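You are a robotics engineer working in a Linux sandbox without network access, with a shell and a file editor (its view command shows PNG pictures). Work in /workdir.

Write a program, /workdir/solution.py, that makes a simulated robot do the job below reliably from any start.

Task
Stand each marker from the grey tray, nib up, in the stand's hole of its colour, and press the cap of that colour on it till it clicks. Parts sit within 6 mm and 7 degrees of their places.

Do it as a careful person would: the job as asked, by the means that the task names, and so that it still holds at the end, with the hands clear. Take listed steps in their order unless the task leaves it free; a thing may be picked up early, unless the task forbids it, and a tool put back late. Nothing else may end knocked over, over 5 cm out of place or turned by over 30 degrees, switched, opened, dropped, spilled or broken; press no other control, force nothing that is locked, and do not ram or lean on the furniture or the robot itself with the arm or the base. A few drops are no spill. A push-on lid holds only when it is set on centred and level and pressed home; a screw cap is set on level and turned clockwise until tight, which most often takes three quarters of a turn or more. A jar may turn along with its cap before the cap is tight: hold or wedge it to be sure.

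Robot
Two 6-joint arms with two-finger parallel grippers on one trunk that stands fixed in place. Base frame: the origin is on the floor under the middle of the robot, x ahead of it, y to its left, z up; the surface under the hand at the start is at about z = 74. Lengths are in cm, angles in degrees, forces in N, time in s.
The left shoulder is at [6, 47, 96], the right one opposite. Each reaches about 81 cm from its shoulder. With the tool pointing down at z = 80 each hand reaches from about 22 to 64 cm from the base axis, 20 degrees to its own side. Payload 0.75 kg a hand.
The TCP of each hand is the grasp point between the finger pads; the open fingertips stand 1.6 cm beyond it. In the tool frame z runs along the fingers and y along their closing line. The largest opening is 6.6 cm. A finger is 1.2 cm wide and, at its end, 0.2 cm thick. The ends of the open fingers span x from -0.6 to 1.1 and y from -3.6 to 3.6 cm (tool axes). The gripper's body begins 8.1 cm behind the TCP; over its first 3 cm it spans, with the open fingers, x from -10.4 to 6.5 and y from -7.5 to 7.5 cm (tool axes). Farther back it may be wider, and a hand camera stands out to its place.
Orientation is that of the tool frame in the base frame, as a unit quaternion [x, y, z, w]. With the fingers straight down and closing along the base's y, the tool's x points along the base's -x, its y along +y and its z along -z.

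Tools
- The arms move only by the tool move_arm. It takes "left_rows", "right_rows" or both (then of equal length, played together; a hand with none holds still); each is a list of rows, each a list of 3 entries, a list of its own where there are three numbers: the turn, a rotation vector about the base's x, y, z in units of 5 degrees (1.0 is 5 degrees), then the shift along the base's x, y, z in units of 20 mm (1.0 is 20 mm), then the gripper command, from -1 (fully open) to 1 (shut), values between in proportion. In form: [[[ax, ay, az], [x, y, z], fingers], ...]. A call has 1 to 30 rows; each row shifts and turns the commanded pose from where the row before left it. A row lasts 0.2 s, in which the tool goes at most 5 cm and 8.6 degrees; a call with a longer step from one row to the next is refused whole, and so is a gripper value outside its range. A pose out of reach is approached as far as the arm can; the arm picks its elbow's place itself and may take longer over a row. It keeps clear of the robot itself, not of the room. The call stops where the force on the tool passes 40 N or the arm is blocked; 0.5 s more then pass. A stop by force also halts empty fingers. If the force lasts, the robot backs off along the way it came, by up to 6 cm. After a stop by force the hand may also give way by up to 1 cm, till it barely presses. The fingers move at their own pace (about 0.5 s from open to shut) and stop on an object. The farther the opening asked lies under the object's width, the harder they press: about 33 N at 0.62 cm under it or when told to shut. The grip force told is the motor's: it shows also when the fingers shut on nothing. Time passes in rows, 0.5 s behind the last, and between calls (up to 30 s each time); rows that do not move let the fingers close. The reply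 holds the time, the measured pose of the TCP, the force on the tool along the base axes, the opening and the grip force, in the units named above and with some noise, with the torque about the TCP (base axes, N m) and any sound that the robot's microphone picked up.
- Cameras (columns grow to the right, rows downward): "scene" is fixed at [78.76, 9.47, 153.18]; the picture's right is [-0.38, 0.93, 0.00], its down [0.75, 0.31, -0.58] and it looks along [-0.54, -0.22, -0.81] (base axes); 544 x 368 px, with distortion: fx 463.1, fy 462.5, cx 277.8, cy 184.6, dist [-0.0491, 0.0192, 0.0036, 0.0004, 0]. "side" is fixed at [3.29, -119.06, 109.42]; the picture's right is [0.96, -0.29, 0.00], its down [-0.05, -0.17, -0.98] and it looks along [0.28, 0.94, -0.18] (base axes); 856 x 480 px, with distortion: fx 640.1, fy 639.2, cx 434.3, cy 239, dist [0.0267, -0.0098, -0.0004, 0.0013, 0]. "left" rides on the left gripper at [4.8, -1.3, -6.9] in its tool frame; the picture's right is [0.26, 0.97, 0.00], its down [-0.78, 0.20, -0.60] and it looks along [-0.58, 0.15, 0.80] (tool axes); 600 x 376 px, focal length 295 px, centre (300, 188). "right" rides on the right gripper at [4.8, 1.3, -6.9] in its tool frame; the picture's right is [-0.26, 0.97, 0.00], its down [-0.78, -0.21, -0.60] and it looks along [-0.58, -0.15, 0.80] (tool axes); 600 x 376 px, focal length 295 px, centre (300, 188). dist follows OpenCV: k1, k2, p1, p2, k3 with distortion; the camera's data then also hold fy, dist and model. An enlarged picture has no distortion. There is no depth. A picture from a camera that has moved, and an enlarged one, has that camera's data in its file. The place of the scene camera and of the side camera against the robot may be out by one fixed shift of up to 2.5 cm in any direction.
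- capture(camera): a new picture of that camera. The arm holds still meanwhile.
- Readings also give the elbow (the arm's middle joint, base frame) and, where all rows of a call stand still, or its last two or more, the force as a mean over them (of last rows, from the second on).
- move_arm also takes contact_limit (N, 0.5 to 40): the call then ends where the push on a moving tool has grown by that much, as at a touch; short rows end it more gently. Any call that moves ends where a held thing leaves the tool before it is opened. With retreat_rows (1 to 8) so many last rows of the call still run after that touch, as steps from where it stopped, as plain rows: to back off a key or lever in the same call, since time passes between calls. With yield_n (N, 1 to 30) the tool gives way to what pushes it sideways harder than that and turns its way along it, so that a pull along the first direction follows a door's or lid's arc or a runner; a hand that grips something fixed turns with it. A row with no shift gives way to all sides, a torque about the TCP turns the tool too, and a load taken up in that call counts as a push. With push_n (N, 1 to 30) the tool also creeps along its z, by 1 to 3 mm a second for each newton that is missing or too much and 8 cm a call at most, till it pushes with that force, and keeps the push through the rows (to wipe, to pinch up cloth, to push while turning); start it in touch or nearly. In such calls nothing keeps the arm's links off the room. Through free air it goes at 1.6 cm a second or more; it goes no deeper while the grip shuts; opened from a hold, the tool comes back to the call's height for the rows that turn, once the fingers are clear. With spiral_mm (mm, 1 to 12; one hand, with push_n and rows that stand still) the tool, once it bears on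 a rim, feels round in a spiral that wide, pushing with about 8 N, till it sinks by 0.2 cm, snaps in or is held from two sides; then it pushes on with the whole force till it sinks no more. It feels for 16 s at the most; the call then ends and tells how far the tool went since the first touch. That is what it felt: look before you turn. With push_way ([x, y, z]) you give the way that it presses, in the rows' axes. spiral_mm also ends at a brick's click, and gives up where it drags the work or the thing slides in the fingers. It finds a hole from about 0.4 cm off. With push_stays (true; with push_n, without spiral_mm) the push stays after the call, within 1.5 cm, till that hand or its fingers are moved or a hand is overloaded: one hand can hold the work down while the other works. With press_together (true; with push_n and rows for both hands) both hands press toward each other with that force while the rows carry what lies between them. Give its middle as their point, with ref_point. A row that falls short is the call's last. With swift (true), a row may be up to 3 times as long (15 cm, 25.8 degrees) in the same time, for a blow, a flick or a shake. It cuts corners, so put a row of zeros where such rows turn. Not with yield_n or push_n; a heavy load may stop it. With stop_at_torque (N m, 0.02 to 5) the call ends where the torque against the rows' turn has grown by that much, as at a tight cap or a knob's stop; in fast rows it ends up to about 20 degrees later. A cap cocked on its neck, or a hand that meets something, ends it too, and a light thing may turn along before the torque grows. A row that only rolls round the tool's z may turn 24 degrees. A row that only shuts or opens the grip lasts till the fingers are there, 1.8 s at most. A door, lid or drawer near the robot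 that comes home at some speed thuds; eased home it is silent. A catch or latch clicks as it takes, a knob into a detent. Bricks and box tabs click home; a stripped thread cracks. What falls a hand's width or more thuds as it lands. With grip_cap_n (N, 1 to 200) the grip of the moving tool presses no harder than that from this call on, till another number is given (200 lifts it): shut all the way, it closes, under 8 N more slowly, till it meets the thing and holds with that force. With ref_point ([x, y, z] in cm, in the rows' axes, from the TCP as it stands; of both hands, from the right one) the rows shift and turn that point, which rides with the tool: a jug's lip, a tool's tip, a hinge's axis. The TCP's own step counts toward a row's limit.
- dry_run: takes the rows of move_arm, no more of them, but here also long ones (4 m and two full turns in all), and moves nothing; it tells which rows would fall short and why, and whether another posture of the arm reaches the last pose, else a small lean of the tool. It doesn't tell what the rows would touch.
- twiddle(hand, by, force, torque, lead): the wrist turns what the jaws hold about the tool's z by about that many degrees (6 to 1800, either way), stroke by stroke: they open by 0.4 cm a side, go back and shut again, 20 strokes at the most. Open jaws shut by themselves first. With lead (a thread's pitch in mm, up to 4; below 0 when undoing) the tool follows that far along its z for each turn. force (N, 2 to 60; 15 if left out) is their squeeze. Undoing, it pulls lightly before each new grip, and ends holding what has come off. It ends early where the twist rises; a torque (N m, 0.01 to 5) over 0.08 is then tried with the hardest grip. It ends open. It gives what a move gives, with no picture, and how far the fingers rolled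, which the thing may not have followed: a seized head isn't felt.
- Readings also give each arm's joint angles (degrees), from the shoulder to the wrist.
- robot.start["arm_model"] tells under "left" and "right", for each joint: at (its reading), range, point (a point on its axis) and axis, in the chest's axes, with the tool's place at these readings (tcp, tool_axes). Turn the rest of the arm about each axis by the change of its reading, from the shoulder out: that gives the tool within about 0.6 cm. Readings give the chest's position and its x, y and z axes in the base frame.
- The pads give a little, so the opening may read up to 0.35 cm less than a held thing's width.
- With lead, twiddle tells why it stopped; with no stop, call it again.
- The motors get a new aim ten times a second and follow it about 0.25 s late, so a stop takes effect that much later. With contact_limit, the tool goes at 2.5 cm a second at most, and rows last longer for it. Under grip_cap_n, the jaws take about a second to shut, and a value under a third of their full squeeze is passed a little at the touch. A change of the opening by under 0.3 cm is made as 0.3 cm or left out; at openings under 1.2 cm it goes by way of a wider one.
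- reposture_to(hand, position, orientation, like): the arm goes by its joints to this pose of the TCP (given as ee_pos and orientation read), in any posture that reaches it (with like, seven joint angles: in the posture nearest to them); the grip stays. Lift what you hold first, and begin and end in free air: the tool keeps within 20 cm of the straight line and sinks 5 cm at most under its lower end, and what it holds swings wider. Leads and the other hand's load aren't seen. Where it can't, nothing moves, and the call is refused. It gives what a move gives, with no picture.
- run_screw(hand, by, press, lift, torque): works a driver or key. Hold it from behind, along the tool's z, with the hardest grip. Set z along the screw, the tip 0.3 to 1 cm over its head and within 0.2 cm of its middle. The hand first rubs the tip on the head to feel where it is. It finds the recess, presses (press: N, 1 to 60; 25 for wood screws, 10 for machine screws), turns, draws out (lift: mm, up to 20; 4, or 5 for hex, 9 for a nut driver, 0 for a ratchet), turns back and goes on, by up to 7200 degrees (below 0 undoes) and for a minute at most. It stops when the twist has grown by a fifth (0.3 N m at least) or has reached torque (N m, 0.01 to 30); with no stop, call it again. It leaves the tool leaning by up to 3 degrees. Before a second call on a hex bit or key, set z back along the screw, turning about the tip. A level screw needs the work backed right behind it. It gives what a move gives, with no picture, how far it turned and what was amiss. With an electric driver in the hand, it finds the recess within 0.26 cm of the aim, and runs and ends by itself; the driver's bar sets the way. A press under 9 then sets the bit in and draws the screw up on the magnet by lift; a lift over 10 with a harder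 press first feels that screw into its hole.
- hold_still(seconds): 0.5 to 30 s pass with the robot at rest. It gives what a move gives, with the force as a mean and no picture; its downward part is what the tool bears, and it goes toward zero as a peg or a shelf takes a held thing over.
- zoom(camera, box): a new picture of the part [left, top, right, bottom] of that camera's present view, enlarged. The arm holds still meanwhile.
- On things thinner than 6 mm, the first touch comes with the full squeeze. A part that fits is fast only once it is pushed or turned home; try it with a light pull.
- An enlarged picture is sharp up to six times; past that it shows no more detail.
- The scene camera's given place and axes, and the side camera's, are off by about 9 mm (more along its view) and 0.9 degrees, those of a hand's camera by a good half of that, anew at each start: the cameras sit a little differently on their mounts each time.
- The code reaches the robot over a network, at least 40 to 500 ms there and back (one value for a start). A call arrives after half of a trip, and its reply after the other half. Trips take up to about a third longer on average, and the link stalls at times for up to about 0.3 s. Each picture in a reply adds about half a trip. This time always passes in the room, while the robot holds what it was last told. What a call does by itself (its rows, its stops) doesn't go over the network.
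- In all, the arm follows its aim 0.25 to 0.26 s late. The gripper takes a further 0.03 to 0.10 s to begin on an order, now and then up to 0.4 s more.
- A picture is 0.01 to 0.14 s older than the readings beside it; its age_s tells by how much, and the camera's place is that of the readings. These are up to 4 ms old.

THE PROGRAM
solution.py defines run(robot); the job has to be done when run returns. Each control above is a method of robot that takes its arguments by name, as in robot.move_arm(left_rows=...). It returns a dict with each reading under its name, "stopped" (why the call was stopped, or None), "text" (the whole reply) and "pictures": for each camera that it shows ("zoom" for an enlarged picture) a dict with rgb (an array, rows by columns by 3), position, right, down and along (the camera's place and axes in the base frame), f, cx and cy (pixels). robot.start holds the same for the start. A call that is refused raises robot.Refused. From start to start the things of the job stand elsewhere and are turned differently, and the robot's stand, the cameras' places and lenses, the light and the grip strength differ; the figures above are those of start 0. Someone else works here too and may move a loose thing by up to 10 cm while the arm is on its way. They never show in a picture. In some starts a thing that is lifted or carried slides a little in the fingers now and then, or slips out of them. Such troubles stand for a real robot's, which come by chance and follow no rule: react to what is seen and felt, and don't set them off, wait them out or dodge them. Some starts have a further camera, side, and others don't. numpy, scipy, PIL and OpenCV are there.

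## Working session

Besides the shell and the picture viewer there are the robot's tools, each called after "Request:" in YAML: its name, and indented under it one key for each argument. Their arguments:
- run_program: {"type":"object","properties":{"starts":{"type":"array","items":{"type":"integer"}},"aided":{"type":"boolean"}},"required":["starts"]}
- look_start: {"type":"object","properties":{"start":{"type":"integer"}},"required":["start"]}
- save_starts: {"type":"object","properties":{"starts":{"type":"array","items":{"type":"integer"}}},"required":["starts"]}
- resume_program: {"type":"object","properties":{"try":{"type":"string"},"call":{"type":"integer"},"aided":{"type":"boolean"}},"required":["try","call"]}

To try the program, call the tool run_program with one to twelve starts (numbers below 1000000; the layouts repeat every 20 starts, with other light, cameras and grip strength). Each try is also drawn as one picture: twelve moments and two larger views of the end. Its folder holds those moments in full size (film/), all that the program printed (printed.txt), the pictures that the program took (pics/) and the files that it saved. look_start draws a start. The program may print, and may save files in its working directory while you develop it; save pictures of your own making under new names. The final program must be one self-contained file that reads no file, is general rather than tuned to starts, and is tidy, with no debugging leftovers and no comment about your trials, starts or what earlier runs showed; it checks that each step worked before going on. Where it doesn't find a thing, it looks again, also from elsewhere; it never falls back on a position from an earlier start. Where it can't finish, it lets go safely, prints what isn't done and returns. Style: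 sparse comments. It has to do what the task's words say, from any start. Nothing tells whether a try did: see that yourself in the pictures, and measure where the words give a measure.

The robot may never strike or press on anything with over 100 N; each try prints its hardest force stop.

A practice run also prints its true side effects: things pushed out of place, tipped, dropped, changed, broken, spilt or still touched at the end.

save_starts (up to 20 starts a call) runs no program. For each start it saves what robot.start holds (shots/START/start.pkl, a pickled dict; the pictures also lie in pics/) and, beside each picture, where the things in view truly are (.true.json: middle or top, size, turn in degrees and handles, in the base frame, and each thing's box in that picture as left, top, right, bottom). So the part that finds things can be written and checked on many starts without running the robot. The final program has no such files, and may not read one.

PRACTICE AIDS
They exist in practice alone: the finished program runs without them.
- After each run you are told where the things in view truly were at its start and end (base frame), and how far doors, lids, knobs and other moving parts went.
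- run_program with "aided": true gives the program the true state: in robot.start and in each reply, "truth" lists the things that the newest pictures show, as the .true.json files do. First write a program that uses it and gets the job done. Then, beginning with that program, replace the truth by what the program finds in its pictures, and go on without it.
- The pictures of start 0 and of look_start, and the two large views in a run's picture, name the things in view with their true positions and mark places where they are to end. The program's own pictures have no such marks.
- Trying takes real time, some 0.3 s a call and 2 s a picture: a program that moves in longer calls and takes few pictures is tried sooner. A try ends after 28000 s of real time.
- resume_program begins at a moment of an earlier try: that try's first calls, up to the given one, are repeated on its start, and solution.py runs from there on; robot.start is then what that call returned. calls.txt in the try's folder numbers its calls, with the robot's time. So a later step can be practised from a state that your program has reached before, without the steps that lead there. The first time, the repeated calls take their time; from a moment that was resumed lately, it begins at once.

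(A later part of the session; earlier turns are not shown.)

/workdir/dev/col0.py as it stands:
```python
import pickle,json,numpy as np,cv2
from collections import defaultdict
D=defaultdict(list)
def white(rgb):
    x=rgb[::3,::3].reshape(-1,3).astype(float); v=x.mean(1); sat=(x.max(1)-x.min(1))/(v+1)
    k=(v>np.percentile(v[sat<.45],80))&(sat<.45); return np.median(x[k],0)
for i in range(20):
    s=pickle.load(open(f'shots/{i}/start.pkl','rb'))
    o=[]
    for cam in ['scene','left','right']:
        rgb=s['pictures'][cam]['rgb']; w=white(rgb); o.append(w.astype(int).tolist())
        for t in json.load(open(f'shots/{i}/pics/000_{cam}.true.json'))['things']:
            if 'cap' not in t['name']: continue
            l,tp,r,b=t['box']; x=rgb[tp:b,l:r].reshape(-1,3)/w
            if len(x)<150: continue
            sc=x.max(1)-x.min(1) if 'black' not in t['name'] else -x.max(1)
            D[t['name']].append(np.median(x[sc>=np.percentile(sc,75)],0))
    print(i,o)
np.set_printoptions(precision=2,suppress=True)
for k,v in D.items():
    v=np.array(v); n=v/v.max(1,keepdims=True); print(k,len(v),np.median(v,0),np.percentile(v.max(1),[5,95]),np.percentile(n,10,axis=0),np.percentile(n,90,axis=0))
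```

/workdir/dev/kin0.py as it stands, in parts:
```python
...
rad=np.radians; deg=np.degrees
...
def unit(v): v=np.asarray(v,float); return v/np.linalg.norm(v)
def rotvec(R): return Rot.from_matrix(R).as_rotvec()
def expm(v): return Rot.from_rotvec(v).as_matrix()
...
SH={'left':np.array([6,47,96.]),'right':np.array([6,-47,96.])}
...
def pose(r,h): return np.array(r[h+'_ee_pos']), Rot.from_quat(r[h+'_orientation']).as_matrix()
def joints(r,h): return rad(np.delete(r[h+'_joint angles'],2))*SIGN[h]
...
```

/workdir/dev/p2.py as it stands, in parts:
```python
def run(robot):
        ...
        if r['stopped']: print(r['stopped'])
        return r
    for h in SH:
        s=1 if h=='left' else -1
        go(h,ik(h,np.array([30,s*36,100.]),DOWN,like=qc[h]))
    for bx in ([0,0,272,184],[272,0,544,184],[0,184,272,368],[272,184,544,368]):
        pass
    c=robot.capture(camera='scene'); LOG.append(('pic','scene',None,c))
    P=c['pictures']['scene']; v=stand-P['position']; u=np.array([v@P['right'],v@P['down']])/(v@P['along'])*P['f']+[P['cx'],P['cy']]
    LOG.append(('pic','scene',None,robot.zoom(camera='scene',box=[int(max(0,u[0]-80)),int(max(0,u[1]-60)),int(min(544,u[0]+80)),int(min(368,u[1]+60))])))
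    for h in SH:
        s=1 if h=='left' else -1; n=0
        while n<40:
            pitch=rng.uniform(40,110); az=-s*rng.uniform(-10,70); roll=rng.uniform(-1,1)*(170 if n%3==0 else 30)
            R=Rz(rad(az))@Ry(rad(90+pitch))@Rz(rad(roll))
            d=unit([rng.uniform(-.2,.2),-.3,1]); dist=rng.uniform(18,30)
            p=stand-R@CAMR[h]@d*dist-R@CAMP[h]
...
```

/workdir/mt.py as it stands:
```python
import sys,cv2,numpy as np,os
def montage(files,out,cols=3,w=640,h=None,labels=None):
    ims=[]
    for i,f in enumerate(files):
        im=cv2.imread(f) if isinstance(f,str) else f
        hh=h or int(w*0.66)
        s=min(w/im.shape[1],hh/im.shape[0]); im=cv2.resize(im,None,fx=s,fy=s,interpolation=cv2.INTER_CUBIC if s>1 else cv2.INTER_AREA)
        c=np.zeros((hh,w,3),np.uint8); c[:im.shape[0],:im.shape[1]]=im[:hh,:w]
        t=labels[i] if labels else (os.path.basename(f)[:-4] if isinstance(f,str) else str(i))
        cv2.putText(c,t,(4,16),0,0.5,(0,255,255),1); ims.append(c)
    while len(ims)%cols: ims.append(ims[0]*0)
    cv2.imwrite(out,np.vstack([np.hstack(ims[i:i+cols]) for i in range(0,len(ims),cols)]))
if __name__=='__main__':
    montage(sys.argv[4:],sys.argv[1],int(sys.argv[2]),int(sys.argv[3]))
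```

View /workdir/view/a.png

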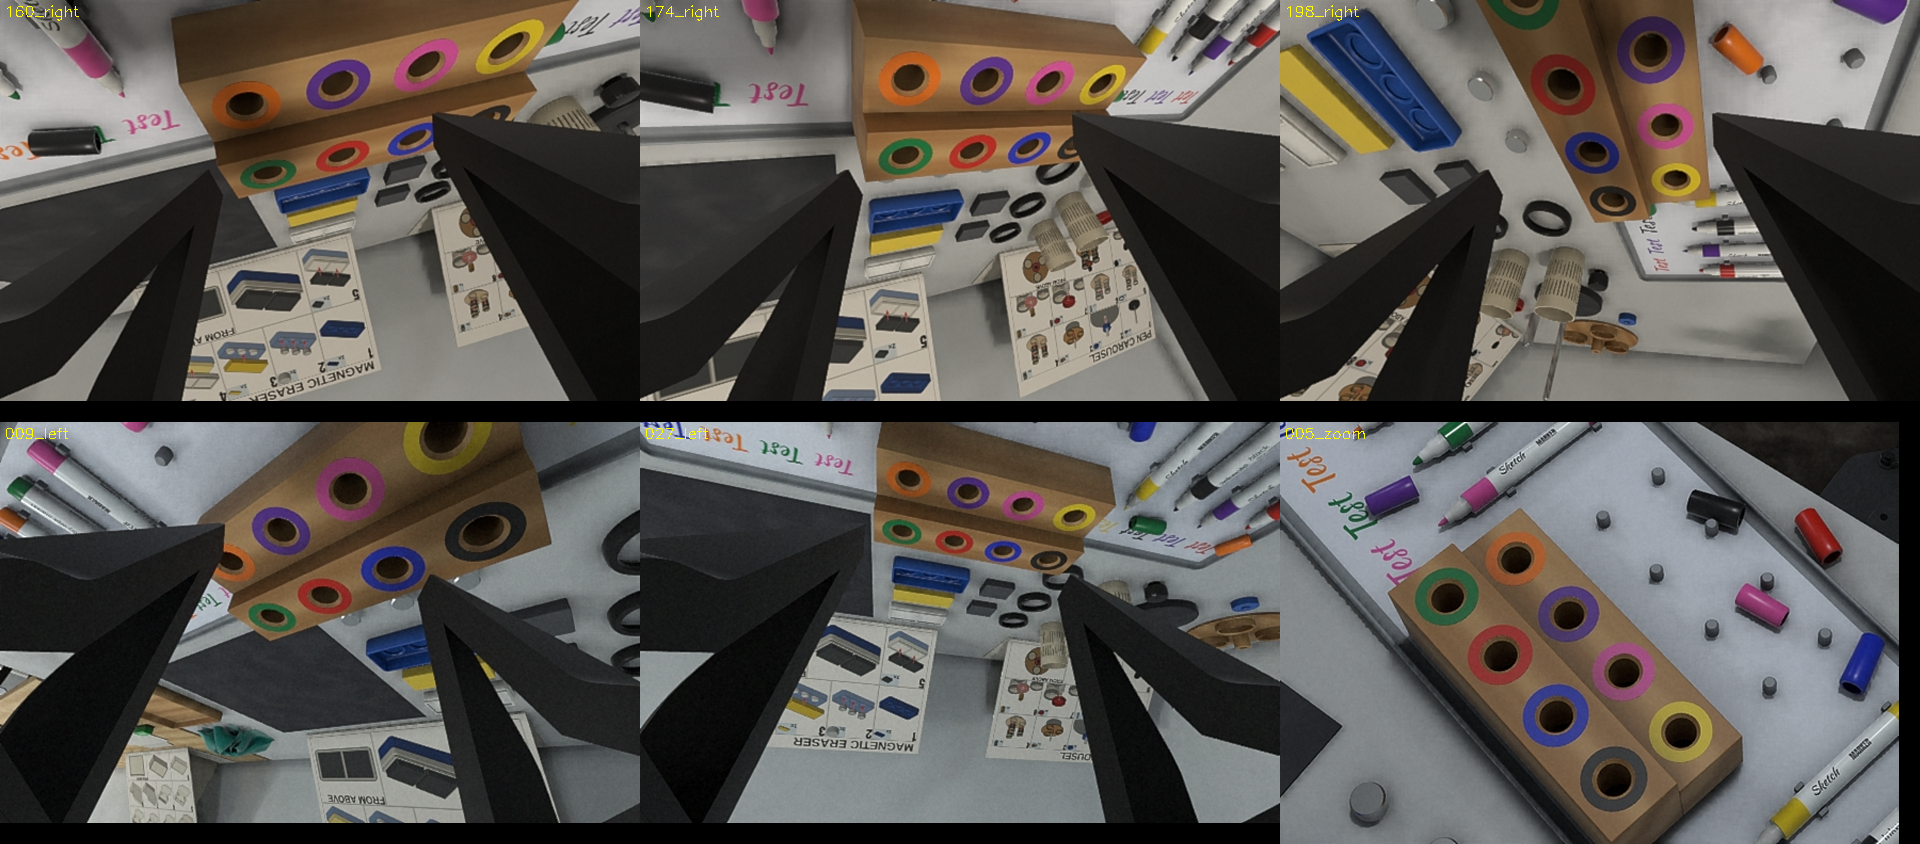

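```bash
cd /workdir; sed -i "s/if 'cap' not in t\['name'\]: continue/if 'cap' not in t['name'] or 'box' not in t: continue/" dev/col0.py; python3 dev/col0.py; python3 - <<'E'
import cv2,numpy as np,json
f='runs/003_start3/pics/005_zoom'
im=cv2.imread(f+'.png')[...,::-1]; print(im.shape); s=423/im.shape[0]
s=min(640/im.shape[1],422/im.shape[0])
pts={'green':(1447,575),'red':(1500,632),'blue':(1555,692),'black':(1613,753),'orange':(1515,538),'purple':(1568,593),'pink':(1622,650),'yellow':(1680,708),'wood':(1650,760),'paper':(1700,560)}
for k,(x,y) in pts.items():
    x=int((x-1280)/s); y=int((y-422)/s); print(k,im[y-1:y+2,x-1:x+2].reshape(-1,3).mean(0).round())
E
```

```text
0 [[179, 176, 166], [178, 179, 174], [161, 157, 149]]
1 [[140, 142, 143], [135, 142, 145], [149, 154, 158]]
2 [[133, 136, 135], [152, 154, 148], [131, 131, 130]]
3 [[134, 139, 141], [149, 148, 146], [153, 158, 159]]
4 [[133, 134, 128], [130, 134, 130], [135, 136, 130]]
5 [[126, 140, 145], [161, 161, 156], [152, 156, 154]]
6 [[137, 137, 132], [138, 146, 147], [127, 135, 134]]
7 [[145, 147, 146], [147, 152, 153], [143, 149, 149]]
8 [[136, 138, 175], [146, 146, 144], [139, 143, 149]]
9 [[148, 148, 145], [150, 155, 154], [163, 167, 166]]
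10 [[129, 141, 144], [137, 146, 148], [126, 138, 141]]
11 [[118, 129, 133], [125, 133, 132], [125, 137, 137]]
12 [[156, 156, 152], [167, 166, 159], [125, 123, 118]]
13 [[128, 131, 129], [119, 122, 124], [137, 141, 140]]
14 [[121, 118, 110], [150, 155, 152], [126, 133, 133]]
15 [[158, 158, 151], [177, 175, 165], [156, 153, 145]]
16 [[130, 136, 138], [123, 122, 121], [136, 142, 142]]
17 [[134, 136, 134], [166, 169, 168], [142, 143, 142]]
18 [[132, 142, 141], [100, 109, 110], [150, 153, 152]]
19 [[144, 146, 148], [141, 147, 151], [117, 122, 126]]
black cap 42 [0.12 0.12 0.13] [0.09 0.19] [0.86 0.91 0.94] [1. 1. 1.]
red cap 43 [0.91 0.23 0.2 ] [0.58 1.  ] [1.   0.23 0.2 ] [1.   0.34 0.33]
green cap 37 [0.18 0.56 0.32] [0.39 0.61] [0.27 1.   0.54] [0.41 1.   0.62]
yellow cap 38 [1.04 0.9  0.23] [0.73 1.19] [1.   0.86 0.2 ] [1.   0.88 0.31]
pink cap 38 [1.05 0.44 0.78] [0.61 1.18] [1.   0.39 0.72] [1.   0.46 0.76]
purple cap 37 [0.45 0.27 0.7 ] [0.45 0.81] [0.63 0.35 1.  ] [0.68 0.46 1.  ]
orange cap 34 [1.12 0.57 0.2 ] [0.7  1.18] [1.   0.49 0.15] [1.   0.53 0.26]
blue cap 40 [0.21 0.27 0.85] [0.57 0.97] [0.22 0.29 1.  ] [0.35 0.41 1.  ]
(371, 544, 3)
green [42. 91. 59.]
red [139.  51.  49.]
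blue [ 53.  61. 140.]
black [56. 57. 59.]
orange [165.  92.  48.]
purple [ 81.  60. 120.]
pink [159.  81. 127.]
yellow [167. 152.  68.]
wood [124. 100.  76.]
paper [162. 169. 178.]
```

```bash
cd /workdir; cat > dev/vis0.py <<'E'
from kin0 import *
HUE={'red':(2,.75),'orange':(24,.8),'yellow':(50,.75),'green':(142,.66),'blue':(234,.73),'purple':(266,.6),'pink':(327,.57)}
COLS=['orange','purple','pink','yellow','green','red','blue','black']
def white(rgb):
    x=rgb[::3,::3].reshape(-1,3).astype(float); v=x.mean(1); sat=(x.max(1)-x.min(1))/(v+1)
    k=(v>np.percentile(v[sat<.45],80))&(sat<.45); return np.median(x[k],0)
def member(x,c):
    sh=x.shape[:-1]
    hsv=cv2.cvtColor(x.reshape(-1,1,3).astype(np.float32),cv2.COLOR_RGB2HSV).reshape(sh+(3,))
    H,S,V=hsv[...,0],hsv[...,1],hsv[...,2]
    if c=='black': return np.clip((.5-V)/.15,0,1)*np.clip((.4-S)/.15,0,1)
    h,s=HUE[c]; d=np.abs((H-h+180)%360-180); w={'green':30,'orange':12,'yellow':12,'red':13}.get(c,18)
    lo={'orange':.6,'yellow':.42}.get(c,.28)
    return np.clip((w-d)/(.4*w),0,1)*np.clip((S-lo)/.12,0,1)*np.clip((V-.08)/.08,0,1)
class View:
    def __init__(s,P,w=None):
        s.w=white(P['rgb']) if w is None else w
        s.img=(P['rgb']/s.w).astype(np.float32); s.f=P['f']; s.fy=P.get('fy',P['f']); s.c=np.array([P['cx'],P['cy']])
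        s.R=Rot.from_matrix(np.array([P['right'],P['down'],P['along']]).T).as_matrix(); s.t=np.array(P['position'],float); s.R0,s.t0=s.R,s.t
    def proj(s,X,R=None,t=None):
        Y=(X-(s.t if t is None else t))@(s.R if R is None else R)
        return Y[...,:2]/np.maximum(Y[...,2:],.1)*[s.f,s.fy]+s.c-.5
    def at(s,uv,img=None):
        u=uv.reshape(-1,2).astype(np.float32); n=len(u); m=-n%256
        u=np.vstack([u,np.zeros((m,2),np.float32)]).reshape(-1,256,2)
        img=s.img if img is None else img
        o=cv2.remap(img,u,None,cv2.INTER_LINEAR,borderValue=0); return o.reshape((-1,)+img.shape[2:])[:n].reshape(uv.shape[:-1]+img.shape[2:])
    def inside(s,uv,m=2): return (uv[...,0]>m)&(uv[...,1]>m)&(uv[...,0]<s.img.shape[1]-1-m)&(uv[...,1]<s.img.shape[0]-1-m)
def edges(v,uv,n,col,reach):
    k=int(2*reach)+6; o=np.arange(-k,k+1)*.5
    pr=v.at(uv[:,None]+n[:,None]*o[:,None]); m=member(pr,col)
    ker=np.array([1,1,1,1,0,-1,-1,-1,-1])/4.
    sc=cv2.filter2D(m.astype(np.float32),-1,ker[None].astype(np.float32),borderType=cv2.BORDER_REPLICATE)[:,6:-6]
    j=np.argmax(sc-.1*(o[6:-6]/reach)**2,1); r=np.arange(len(uv)); q=sc[r,j]; j+=6
    win=pr[r[:,None],j[:,None]+np.arange(-5,6)]
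    a,b=win[:,:2].mean(1),win[:,-2:].mean(1); d=a-b
    t=((win-b[:,None])*d[:,None]).sum(2)/((d*d).sum(1)[:,None]+1e-6)
    off=o[j]+(t[:,1:-1].sum(1)-4.5)*.5
    ok=(q>.4)&v.inside(uv+n*off[:,None],4)&(np.abs(off-o[j])<1.5)&(np.linalg.norm(d,axis=1)>.08)
    return off,ok,b
G0=dict(p=4.6,d=4.0,z1=79.5,z2=81.,ro=1.7,ri=1.15)
def holes(G): return np.array([[(i//4-.5)*G['d'],(i%4-1.5)*G['p'],G['z2'] if i>3 else G['z1']] for i in range(8)])
def circ(n): a=np.arange(n)*2*np.pi/n; return np.stack([np.cos(a),np.sin(a),0*a],1)
def coarse(v,G,span=9):
    H=holes(G); X=H[:,None]+circ(12)*(G['ro']+G['ri'])/2
    M=[cv2.GaussianBlur(member(v.img,c).astype(np.float32),(0,0),1.5) for c in COLS[:7]]
    g=np.arange(-span,span+.1,.6); W=rad(np.array([[a,b,c] for a in g for b in g for c in (-5,-2.5,0,2.5,5)]))
    Rs=v.R@Rot.from_rotvec(W).as_matrix(); sc=0
    for i in range(7):
        Y=np.einsum('pj,njk->npk',X[i]-v.t,Rs); uv=Y[...,:2]/np.maximum(Y[...,2:],.1)*v.f+v.c
        sc=sc+np.sqrt(v.at(uv,M[i]).mean(1))
    v.R=Rs[np.argmax(sc)]; return sc.max()
def ring_obs(v,G,reach):
    H=holes(G); C=circ(40); O=[]
    for i,c in enumerate(COLS):
        for r,sg in ((G['ro'],1),(G['ri'],-1)):
            if sg<0 and reach>3: continue
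            X=H[i]+C*r; uv=v.proj(X); tg=np.roll(uv,-1,0)-np.roll(uv,1,0); n=np.stack([tg[:,1],-tg[:,0]],1); n/=np.linalg.norm(n,axis=1,keepdims=True)+1e-9
            n*=np.sign(((uv-uv.mean(0))*n).sum())*sg
            wd=np.abs(((v.proj(H[i]+C*G['ro'])-v.proj(H[i]+C*G['ri']))*n).sum(1))
            off,ok,b=edges(v,uv,n,c,reach)
            if reach<=3: ok&=(wd>3.5)&(b[:,0]>1.15*b[:,2])&(b[:,0]>.3)
            for j in np.nonzero(ok)[0]: O.append([i,j,sg,*(uv[j]+n[j]*off[j]),*n[j]])
    return np.array(O).reshape(-1,7)
def ring_res(v,G,O,R,t):
    X=holes(G)[O[:,0].astype(int)]+circ(40)[O[:,1].astype(int)]*np.where(O[:,2]>0,G['ro'],G['ri'])[:,None]
    return ((v.proj(X,R,t)-O[:,3:5])*O[:,5:7]).sum(1)
from scipy.optimize import least_squares
def fix(v,G):
    for reach in (10,8,5,3,2,2):
        O=ring_obs(v,G,reach)
        if len(O)<40: return None
        s=least_squares(lambda x:np.r_[ring_res(v,G,O,v.R@expm(x[:3]),v.t+x[3:]),x[:3]*10,x[3:]*.5],np.zeros(6),loss='cauchy',f_scale=reach/5)
        v.R=v.R@expm(s.x[:3]); v.t=v.t+s.x[3:]
    v.O=O; r=ring_res(v,G,O,v.R,v.t); return len(O),np.median(np.abs(r))
def draw(v,G):
    im=np.clip(v.img[...,::-1]*170,0,255).astype(np.uint8).copy()
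    for h in holes(G):
        for r in (G['ro'],G['ri']):
            cv2.polylines(im,[(v.proj(h+circ(40)*r)*16).astype(np.int32)],True,(255,255,255),1,cv2.LINE_AA,4)
    return im
E
cat > dev/ba.py <<'E'
import sys; sys.path[:0]=['.','dev']
from vis0 import *
from mt import montage
ALL={}
for st in (0,3,7):
    L=pickle.load(open(f'runs/003_start{st}/log.pkl','rb'))
    T={t['name']:t for t in L[0][3]['truth']}
    a=np.array(T['green whiteboard marker']['centre']); b=np.array(T['black whiteboard marker']['centre'])
    ey=unit(b-a); ex=np.cross(ey,[0,0,1]); o=(a+b)/2+ex*7.5; o[2]=0; S=np.array([ex,ey,[0,0,1]]).T
    V=[]
    for k,(tag,h,q,r) in enumerate(L):
        if tag!='pic' : continue
        P=list(r['pictures'].values())[0]
        if 'dist' in P: continue
        v=View(P); v.R=S.T@v.R; v.t=S.T@(v.t-o); v.h=h; v.q=q; v.rd=L[k-1][3]; v.tag=L[k-1][0]; v.S=S; v.o=o
        sc=coarse(v,G0); v.ok=fix(v,G0); V.append(v)
    ALL[st]=V
    print(st,[v.ok and (v.ok[0],round(v.ok[1],1)) for v in V[:30]])
pickle.dump(ALL,open('dev/views.pkl','wb'))
montage([draw(v,G0) for v in ALL[0][:6]],'view/a.png',3,640)
E
time python3 dev/ba.py | sed 's/np.float64//g'
```

```text
0 [(470, (0.9)), (416, (1.1)), (434, (0.8)), (419, (1.1)), (500, (1.1)), (451, (0.9)), (336, (0.9)), (417, (0.8)), (437, (0.9)), (475, (0.9)), (413, (1.0)), (402, (1.0)), (408, (1.0)), (406, (1.0)), (398, (1.0)), (439, (0.9)), (409, (1.0)), (302, (0.9)), (355, (0.9)), (366, (0.8)), (256, (0.7)), (415, (0.9)), (354, (1.2)), (408, (0.8)), (496, (1.1)), (302, (0.7)), (458, (0.9)), (449, (0.9)), (443, (1.1)), (467, (0.9))]
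3 [(545, (0.9)), (389, (0.7)), (440, (1.1)), (453, (1.1)), (485, (1.1)), (302, (0.8)), (437, (0.9)), (448, (0.9)), (419, (1.0)), (367, (0.9)), (337, (1.0)), (367, (1.0)), (326, (1.0)), (328, (1.0)), (350, (1.1)), (337, (1.1)), (378, (1.0)), (318, (0.7)), (451, (0.9)), (389, (1.1)), (446, (0.7)), (473, (1.2)), (291, (0.6)), (466, (0.9)), (476, (0.9)), (314, (1.0)), (460, (0.9)), (486, (0.9)), (454, (0.9)), (485, (0.8))]
7 [(488, (0.8)), (366, (0.7)), (389, (0.9)), (414, (1.0)), (473, (0.8)), (500, (1.0)), (450, (0.8)), (362, (0.7)), (497, (0.9)), (487, (1.0)), (452, (0.9)), (396, (0.8)), (434, (0.9)), (435, (1.0)), (410, (1.2)), (479, (0.9)), (470, (1.0)), (499, (0.9)), (465, (1.2)), (488, (0.8)), (418, (1.0)), (500, (1.0)), (392, (0.8)), (444, (0.8)), (513, (1.0)), (412, (0.4)), (473, (0.9)), (464, (1.0)), (473, (0.9)), (431, (0.7))]
real	0m50.496s
user	0m50.670s
sys	0m3.170s
```

View /workdir/view/a.png

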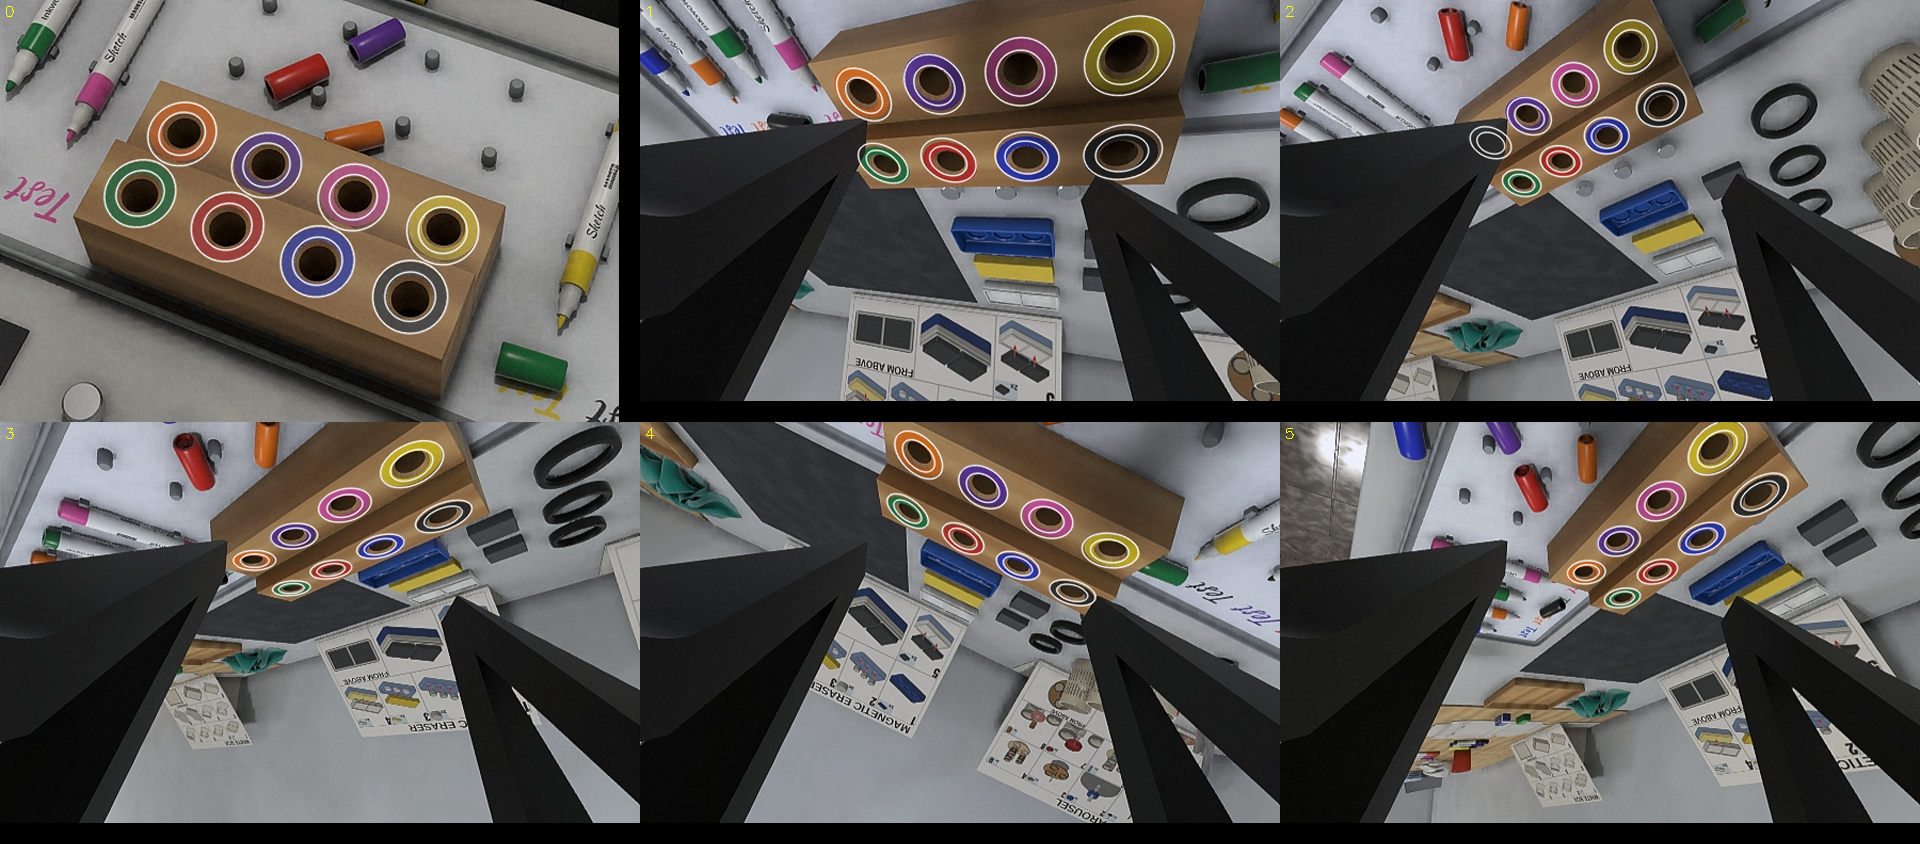

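```bash
cd /workdir; cat > dev/ba2.py <<'E'
import sys; sys.path[:0]=['.','dev']
from vis0 import *
np.set_printoptions(precision=3,suppress=True,linewidth=160)
ALL=pickle.load(open('dev/views.pkl','rb'))
def res(v,g,R,t):
    O=v.O; i=O[:,0].astype(int); row=i//4
    H=np.stack([(row-.5)*g[0],(i%4-1.5)*4.6+row*g[6],79.5+row*g[1]],1)
    r=np.where(O[:,2]>0,g[2:4][row],g[4:6][row])
    X=H+circ(40)[O[:,1].astype(int)]*r[:,None]
    uv=(v.proj(X,R,t)-v.c)*(1+g[7]); uv=uv*(1+g[8]*(uv**2).sum(1,keepdims=True)/v.f**2)+v.c+g[10:12]
    return ((uv-O[:,3:5])*O[:,5:7]).sum(1)+g[9]
G=dict(G0)
for st,V in ALL.items():
  for h in SH:
    W=[v for v in V if v.h==h and v.ok][::2]
    g=np.array([G['d'],G['z2']-G['z1'],G['ro'],G['ro'],G['ri'],G['ri'],0,0,0,0,0,0.])
    for it in range(8):
        A=0;b=0;keep=[];rs=[]
        for v in W:
            if it in (2,4): fix(v,G)
            r=res(v,g,v.R,v.t); w=1/np.sqrt(1+(r/.4)**2)
            Jg=np.stack([(res(v,g+e*1e-4,v.R,v.t)-r)/1e-4 for e in np.eye(12)],1)*w[:,None]
            Jp=np.stack([(res(v,g,v.R@expm(e[:3]*1e-5),v.t+e[3:]*1e-5)-r)/1e-5 for e in np.eye(6)],1)*w[:,None]
            Pi=np.linalg.pinv(Jp); Q=Jg-Jp@(Pi@Jg); A=A+Q.T@Q; b=b+Q.T@(r*w); keep.append((Pi@Jg,Pi@(r*w))); rs.append(np.median(np.abs(r)))
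        dg=-np.linalg.solve(A+np.diag([0]*10+[1e3,1e3]),b); g+=dg
        for v,(a,c) in zip(W,keep):
            x=-(c+a@dg); v.R=v.R@expm(x[:3]); v.t=v.t+x[3:]
        G.update(d=g[0],z2=79.5+g[1],ro=g[2:4].mean(),ri=g[4:6].mean())
    print(st,h,W[0].f,g,np.mean(rs))
E
time python3 dev/ba2.py
```

```text
0 left 294.7 [ 4.406  1.517  1.645  1.674  1.035  1.078  0.003 -0.001  0.002  0.143 -0.033 -0.006] 0.11419406026375231
0 right 294.7 [ 4.406  1.517  1.64   1.66   1.038  1.095 -0.002 -0.001  0.     0.194 -0.007 -0.001] 0.13329119711974394
3 left 294.7 [ 4.407  1.513  1.644  1.668  1.033  1.083  0.002 -0.     0.001  0.132 -0.019 -0.009] 0.12708482884624978
3 right 294.7 [ 4.408  1.517  1.637  1.66   1.039  1.096 -0.003 -0.004 -0.001  0.209 -0.004 -0.003] 0.12095722005747775
7 left 294.7 [ 4.409  1.514  1.644  1.669  1.03   1.086  0.002 -0.003 -0.     0.119 -0.002 -0.006] 0.13586564475525445
7 right 294.7 [ 4.411  1.522  1.64   1.669  1.039  1.085 -0.    -0.003 -0.     0.213 -0.002  0.003] 0.112271966637225
real	0m19.454s
user	0m19.204s
sys	0m0.444s
```

```bash
cd /workdir; sed -i "s/^G0=.*/G0=dict(p=4.6,d=4.407,z1=79.5,z2=81.017,ro=1.655,ri=1.06)/" dev/vis0.py; cat > dev/ba3.py <<'E'
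import sys; sys.path[:0]=['.','dev']
from vis0 import *
np.set_printoptions(precision=2,suppress=True,linewidth=170)
ALL=pickle.load(open('dev/views.pkl','rb'))
OUT={}
for st,V in ALL.items():
    D=[]
    for v in V:
        ok=fix(v,G0)
        if not ok or ok[0]<200 or ok[1]>.4: print('bad',ok); continue
        d=dict(h=v.h,R=v.R,t=v.t,R0=v.R0,t0=v.t0,S=v.S,o=v.o,qc=v.q,tag=v.tag)
        if v.h!='scene':
            d.update(qj=joints(v.rd,v.h),pose=pose(v.rd,v.h),F=v.rd[v.h+'_contact_force'],T=v.rd[v.h+'_torque'])
        D.append(d)
    OUT[st]=D
    for h in SH:
        W=[d for d in D if d['h']==h]
        Rc=Rot.from_matrix([d['pose'][1].T@d['R0'] for d in W]).mean().as_matrix(); tc=np.mean([d['pose'][1].T@(d['t0']-d['pose'][0]) for d in W],0)
        print(st,h,len(W),np.round(tc,3),np.round(deg(rotvec(Rc)),3).tolist(), np.std([d['pose'][1].T@(d['t0']-d['pose'][0]) for d in W],0))
pickle.dump(OUT,open('dev/poses.pkl','wb'))
for h in SH:
  for d in [d for d in OUT[0] if d['h']==h][:18]:
    print(h[0],d['tag'][0],deg(d['qj']),'rot',deg(rotvec(d['R']@d['R0'].T)),'pos',d['t']+d['o']-d['t0'],'cmd-q',deg(d['qc']-d['qj']))
E
python3 dev/ba3.py
```

```text
0 left 64 [ 4.79 -1.31 -6.99] [-31.152, -23.92, 72.408] [0.04 0.03 0.02]
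0 right 64 [ 4.76  1.25 -7.1 ] [-25.722, -33.314, 100.774] [0.06 0.03 0.02]
3 left 64 [ 4.74 -1.3  -6.93] [-31.168, -23.917, 72.426] [0.05 0.05 0.02]
3 right 64 [ 4.74  1.25 -7.08] [-25.715, -33.342, 100.812] [0.09 0.04 0.03]
7 left 64 [ 4.77 -1.22 -6.97] [-31.157, -24.0, 72.491] [0.05 0.04 0.02]
7 right 64 [ 4.72  1.26 -7.06] [-25.696, -33.418, 100.824] [0.07 0.06 0.02]
l m [-51.3  51.3  42.7  -2.3  66.2 -25.1] rot [ 1.12 -1.36 -2.94] pos [-0.09 -1.08 -0.53] cmd-q [-0.07  1.08 -2.36  0.47  0.79 -0.51]
l m [-52.1  43.1  44.    4.1  81.2  -6.2] rot [ 1.03 -0.95 -2.86] pos [ 0.07 -1.07 -0.89] cmd-q [-0.44 -1.85  0.83  1.22 -0.61 -0.55]
l m [-61.9  27.1  92.2  37.7  33.4 -35.9] rot [ 1.56 -1.51 -3.59] pos [ 0.1  -1.43 -0.21] cmd-q [-0.47 -0.91 -0.12  1.74  0.42 -2.09]
l m [-68.   38.7  71.1  41.   47.9 -96.3] rot [ 1.32 -1.33 -3.5 ] pos [ 0.42 -0.8   0.04] cmd-q [-0.05  0.45 -1.01 -0.38  0.53 -0.16]
l m [-59.9  28.5  78.1  12.8  49.9  -1.2] rot [ 1.26 -1.68 -3.34] pos [ 0.11 -1.2  -0.57] cmd-q [-0.36 -1.41  0.51  1.91 -0.62 -1.78]
l m [ -63.7   28.1   99.4   60.1   27.3 -100.2] rot [ 1.49 -1.24 -3.95] pos [ 0.18 -1.3   0.06] cmd-q [-0.18 -0.82 -0.15  0.18  0.18 -0.6 ]
l m [-45.5  37.7  60.9 -10.3  62.5  68.3] rot [ 1.33 -2.09 -2.78] pos [-0.76 -1.2  -0.76] cmd-q [-0.26 -0.94  1.7   0.58 -2.66 -0.14]
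l m [-60.4  25.3  79.3  20.   55.6 -20. ] rot [ 1.31 -1.39 -3.28] pos [ 0.34 -1.22 -0.66] cmd-q [-0.18 -1.4   0.45  1.25 -0.13 -1.39]
l m [-48.9  30.2  74.6 -14.2  50.2  13.3] rot [ 1.17 -1.91 -3.11] pos [-0.16 -1.34 -0.63] cmd-q [-0.34 -0.13  0.05  1.16 -1.35 -0.59]
l m [-56.5  48.4  45.6  11.3  71.  -46.4] rot [ 1.08 -1.01 -3.06] pos [ 0.22 -0.89 -0.48] cmd-q [-0.01  0.68 -1.77  0.34  1.25 -0.27]
l s [-56.4  48.4  45.6  11.6  73.  -45.9] rot [ 1.09 -0.92 -3.06] pos [ 0.22 -0.9  -0.5 ] cmd-q [ 0.08  0.34 -0.89  0.35  0.33 -0.07]
l s [-56.3  48.4  45.4  10.7  70.9 -45.1] rot [ 1.16 -0.93 -3.02] pos [ 0.22 -0.92 -0.47] cmd-q [ 0.1   0.04 -0.72  0.19  0.07 -0.18]
l s [-56.3  49.3  45.1  11.2  70.4 -46.7] rot [ 1.15 -1.01 -3.05] pos [ 0.21 -0.92 -0.44] cmd-q [-0.09  0.6  -1.18  0.77  0.45 -0.91]
l s [-55.9  49.3  43.5  12.5  70.9 -46.4] rot [ 1.22 -0.88 -2.98] pos [ 0.23 -0.91 -0.44] cmd-q [-0.09 -0.01 -0.69  0.49  0.31 -0.24]
l s [-57.6  49.5  43.5  10.3  70.6 -47.3] rot [ 1.01 -1.11 -3.05] pos [ 0.21 -0.85 -0.48] cmd-q [ 0.02  0.23 -0.34  0.24  0.29 -0.34]
l s [-57.5  49.5  44.1  12.6  73.1 -45.7] rot [ 1.07 -1.03 -3.05] pos [ 0.23 -0.87 -0.48] cmd-q [ 0.07 -0.31 -0.41  0.41  0.51 -0.08]
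l m [-63.6  31.1  97.2  67.1  29.9 -81.5] rot [ 1.76 -1.14 -3.8 ] pos [ 0.05 -1.43  0.07] cmd-q [-0.33 -0.96 -0.3   0.39  0.72 -0.8 ]
l m [ -75.5   57.6   44.7   50.5   73.7 -108.3] rot [ 1.36 -1.01 -3.08] pos [ 0.59 -0.4   0.37] cmd-q [ 0.17  0.32 -1.28 -0.59  0.46  0.01]
r m [ 39.7  33.3  53.2   2.2  89.5 -47.9] rot [2.57 2.1  1.08] pos [ 0.15  0.05 -1.05] cmd-q [ 0.48 -0.68  0.82 -0.99 -1.02  0.32]
r m [ 51.1  21.6 106.  -37.7  26.   70.5] rot [-0.01  0.85 -1.38] pos [ 0.59 -0.23 -0.17] cmd-q [ 0.07 -0.86 -0.06  0.56 -0.09 -0.32]
r m [ 54.4  30.2  72.1 -14.4  70.8  87.7] rot [ 0.09  2.5  -0.08] pos [ 0.41 -0.46 -0.36] cmd-q [-0.25  0.07 -0.38  1.11 -0.28 -0.1 ]
r m [ 46.8  34.8  63.6 -11.   67.5 -96.6] rot [1.61 2.94 0.58] pos [ 0.02 -0.13 -0.99] cmd-q [ 0.05 -0.89  1.57 -0.94 -2.45  0.91]
r m [44.8 50.4 40.9 -1.5 87.8 54.4] rot [1.17 2.54 0.72] pos [ 0.16 -0.49 -0.17] cmd-q [-0.39  0.45 -1.11  0.61  0.64 -0.01]
r m [42.2 18.6 83.   1.7 65.3  9.3] rot [1.55 1.47 0.27] pos [ 0.33  0.12 -0.61] cmd-q [-0.11 -1.27  0.28 -0.08 -0.02 -0.3 ]
r m [ 55.3  31.3  76.8 -28.7  61.6 -59.9] rot [ 1.12  3.12 -0.09] pos [ 0.39 -0.42 -0.83] cmd-q [ 0.32 -0.34  0.79 -1.78 -1.3   1.72]
r m [ 38.4  16.  107.3  12.3  28.8   0.8] rot [ 1.18  0.6  -0.75] pos [ 0.37  0.27 -0.25] cmd-q [ 0.18 -0.91 -0.09 -1.07 -0.21  1.27]
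r m [ 44.   42.7  41.7   1.3  96.1 -34.8] rot [2.52 2.44 1.21] pos [ 0.3  -0.25 -0.83] cmd-q [ 0.57 -0.87  1.25 -1.22 -1.19  0.25]
r m [ 62.3  27.5  89.6 -33.5  50.8  29.9] rot [ 0.3   1.64 -0.48] pos [ 0.64 -0.46 -0.3 ] cmd-q [ 0.3  -1.11 -0.12 -0.69  0.41  1.04]
r s [ 61.1  26.8  89.3 -33.9  50.   30. ] rot [ 0.32  1.62 -0.44] pos [ 0.61 -0.45 -0.34] cmd-q [ 0.14 -1.18 -0.67 -0.8   0.08  0.85]
r s [ 63.   26.7  91.  -32.6  50.1  28.9] rot [ 0.29  1.59 -0.49] pos [ 0.67 -0.42 -0.27] cmd-q [ 0.16 -0.79 -0.24 -0.51  0.53  0.66]
r s [ 63.1  26.7  89.8 -33.3  52.2  29.3] rot [ 0.29  1.66 -0.44] pos [ 0.63 -0.46 -0.32] cmd-q [ 0.3  -1.09 -0.83 -0.65  0.5   1.04]
r s [ 62.5  26.7  90.4 -34.7  51.   30.5] rot [ 0.29  1.68 -0.47] pos [ 0.64 -0.43 -0.29] cmd-q [ 0.    0.07 -0.37 -0.36  0.49  0.57]
r s [ 62.8  26.4  89.2 -32.3  51.6  30.9] rot [ 0.29  1.67 -0.41] pos [ 0.64 -0.46 -0.33] cmd-q [ 0.27 -1.16 -0.84 -0.47  0.57  1.02]
r s [ 63.6  27.3  89.4 -32.9  51.3  30.4] rot [ 0.25  1.6  -0.48] pos [ 0.68 -0.44 -0.32] cmd-q [ 0.3   0.47 -0.24 -0.53  0.33  0.72]
r m [ 25.4  17.8  95.8  25.5  49.6 -55.7] rot [ 2.37  0.41 -0.2 ] pos [ 0.05  0.78 -0.49] cmd-q [ 0.34 -1.42  0.59 -0.48 -0.71  0.34]
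r m [ 60.8  19.9 109.  -58.7  38.7  90.4] rot [-0.47  0.84 -1.57] pos [ 0.74 -0.37 -0.27] cmd-q [ 0.21  0.62 -0.46  0.49  0.4  -0.27]
```

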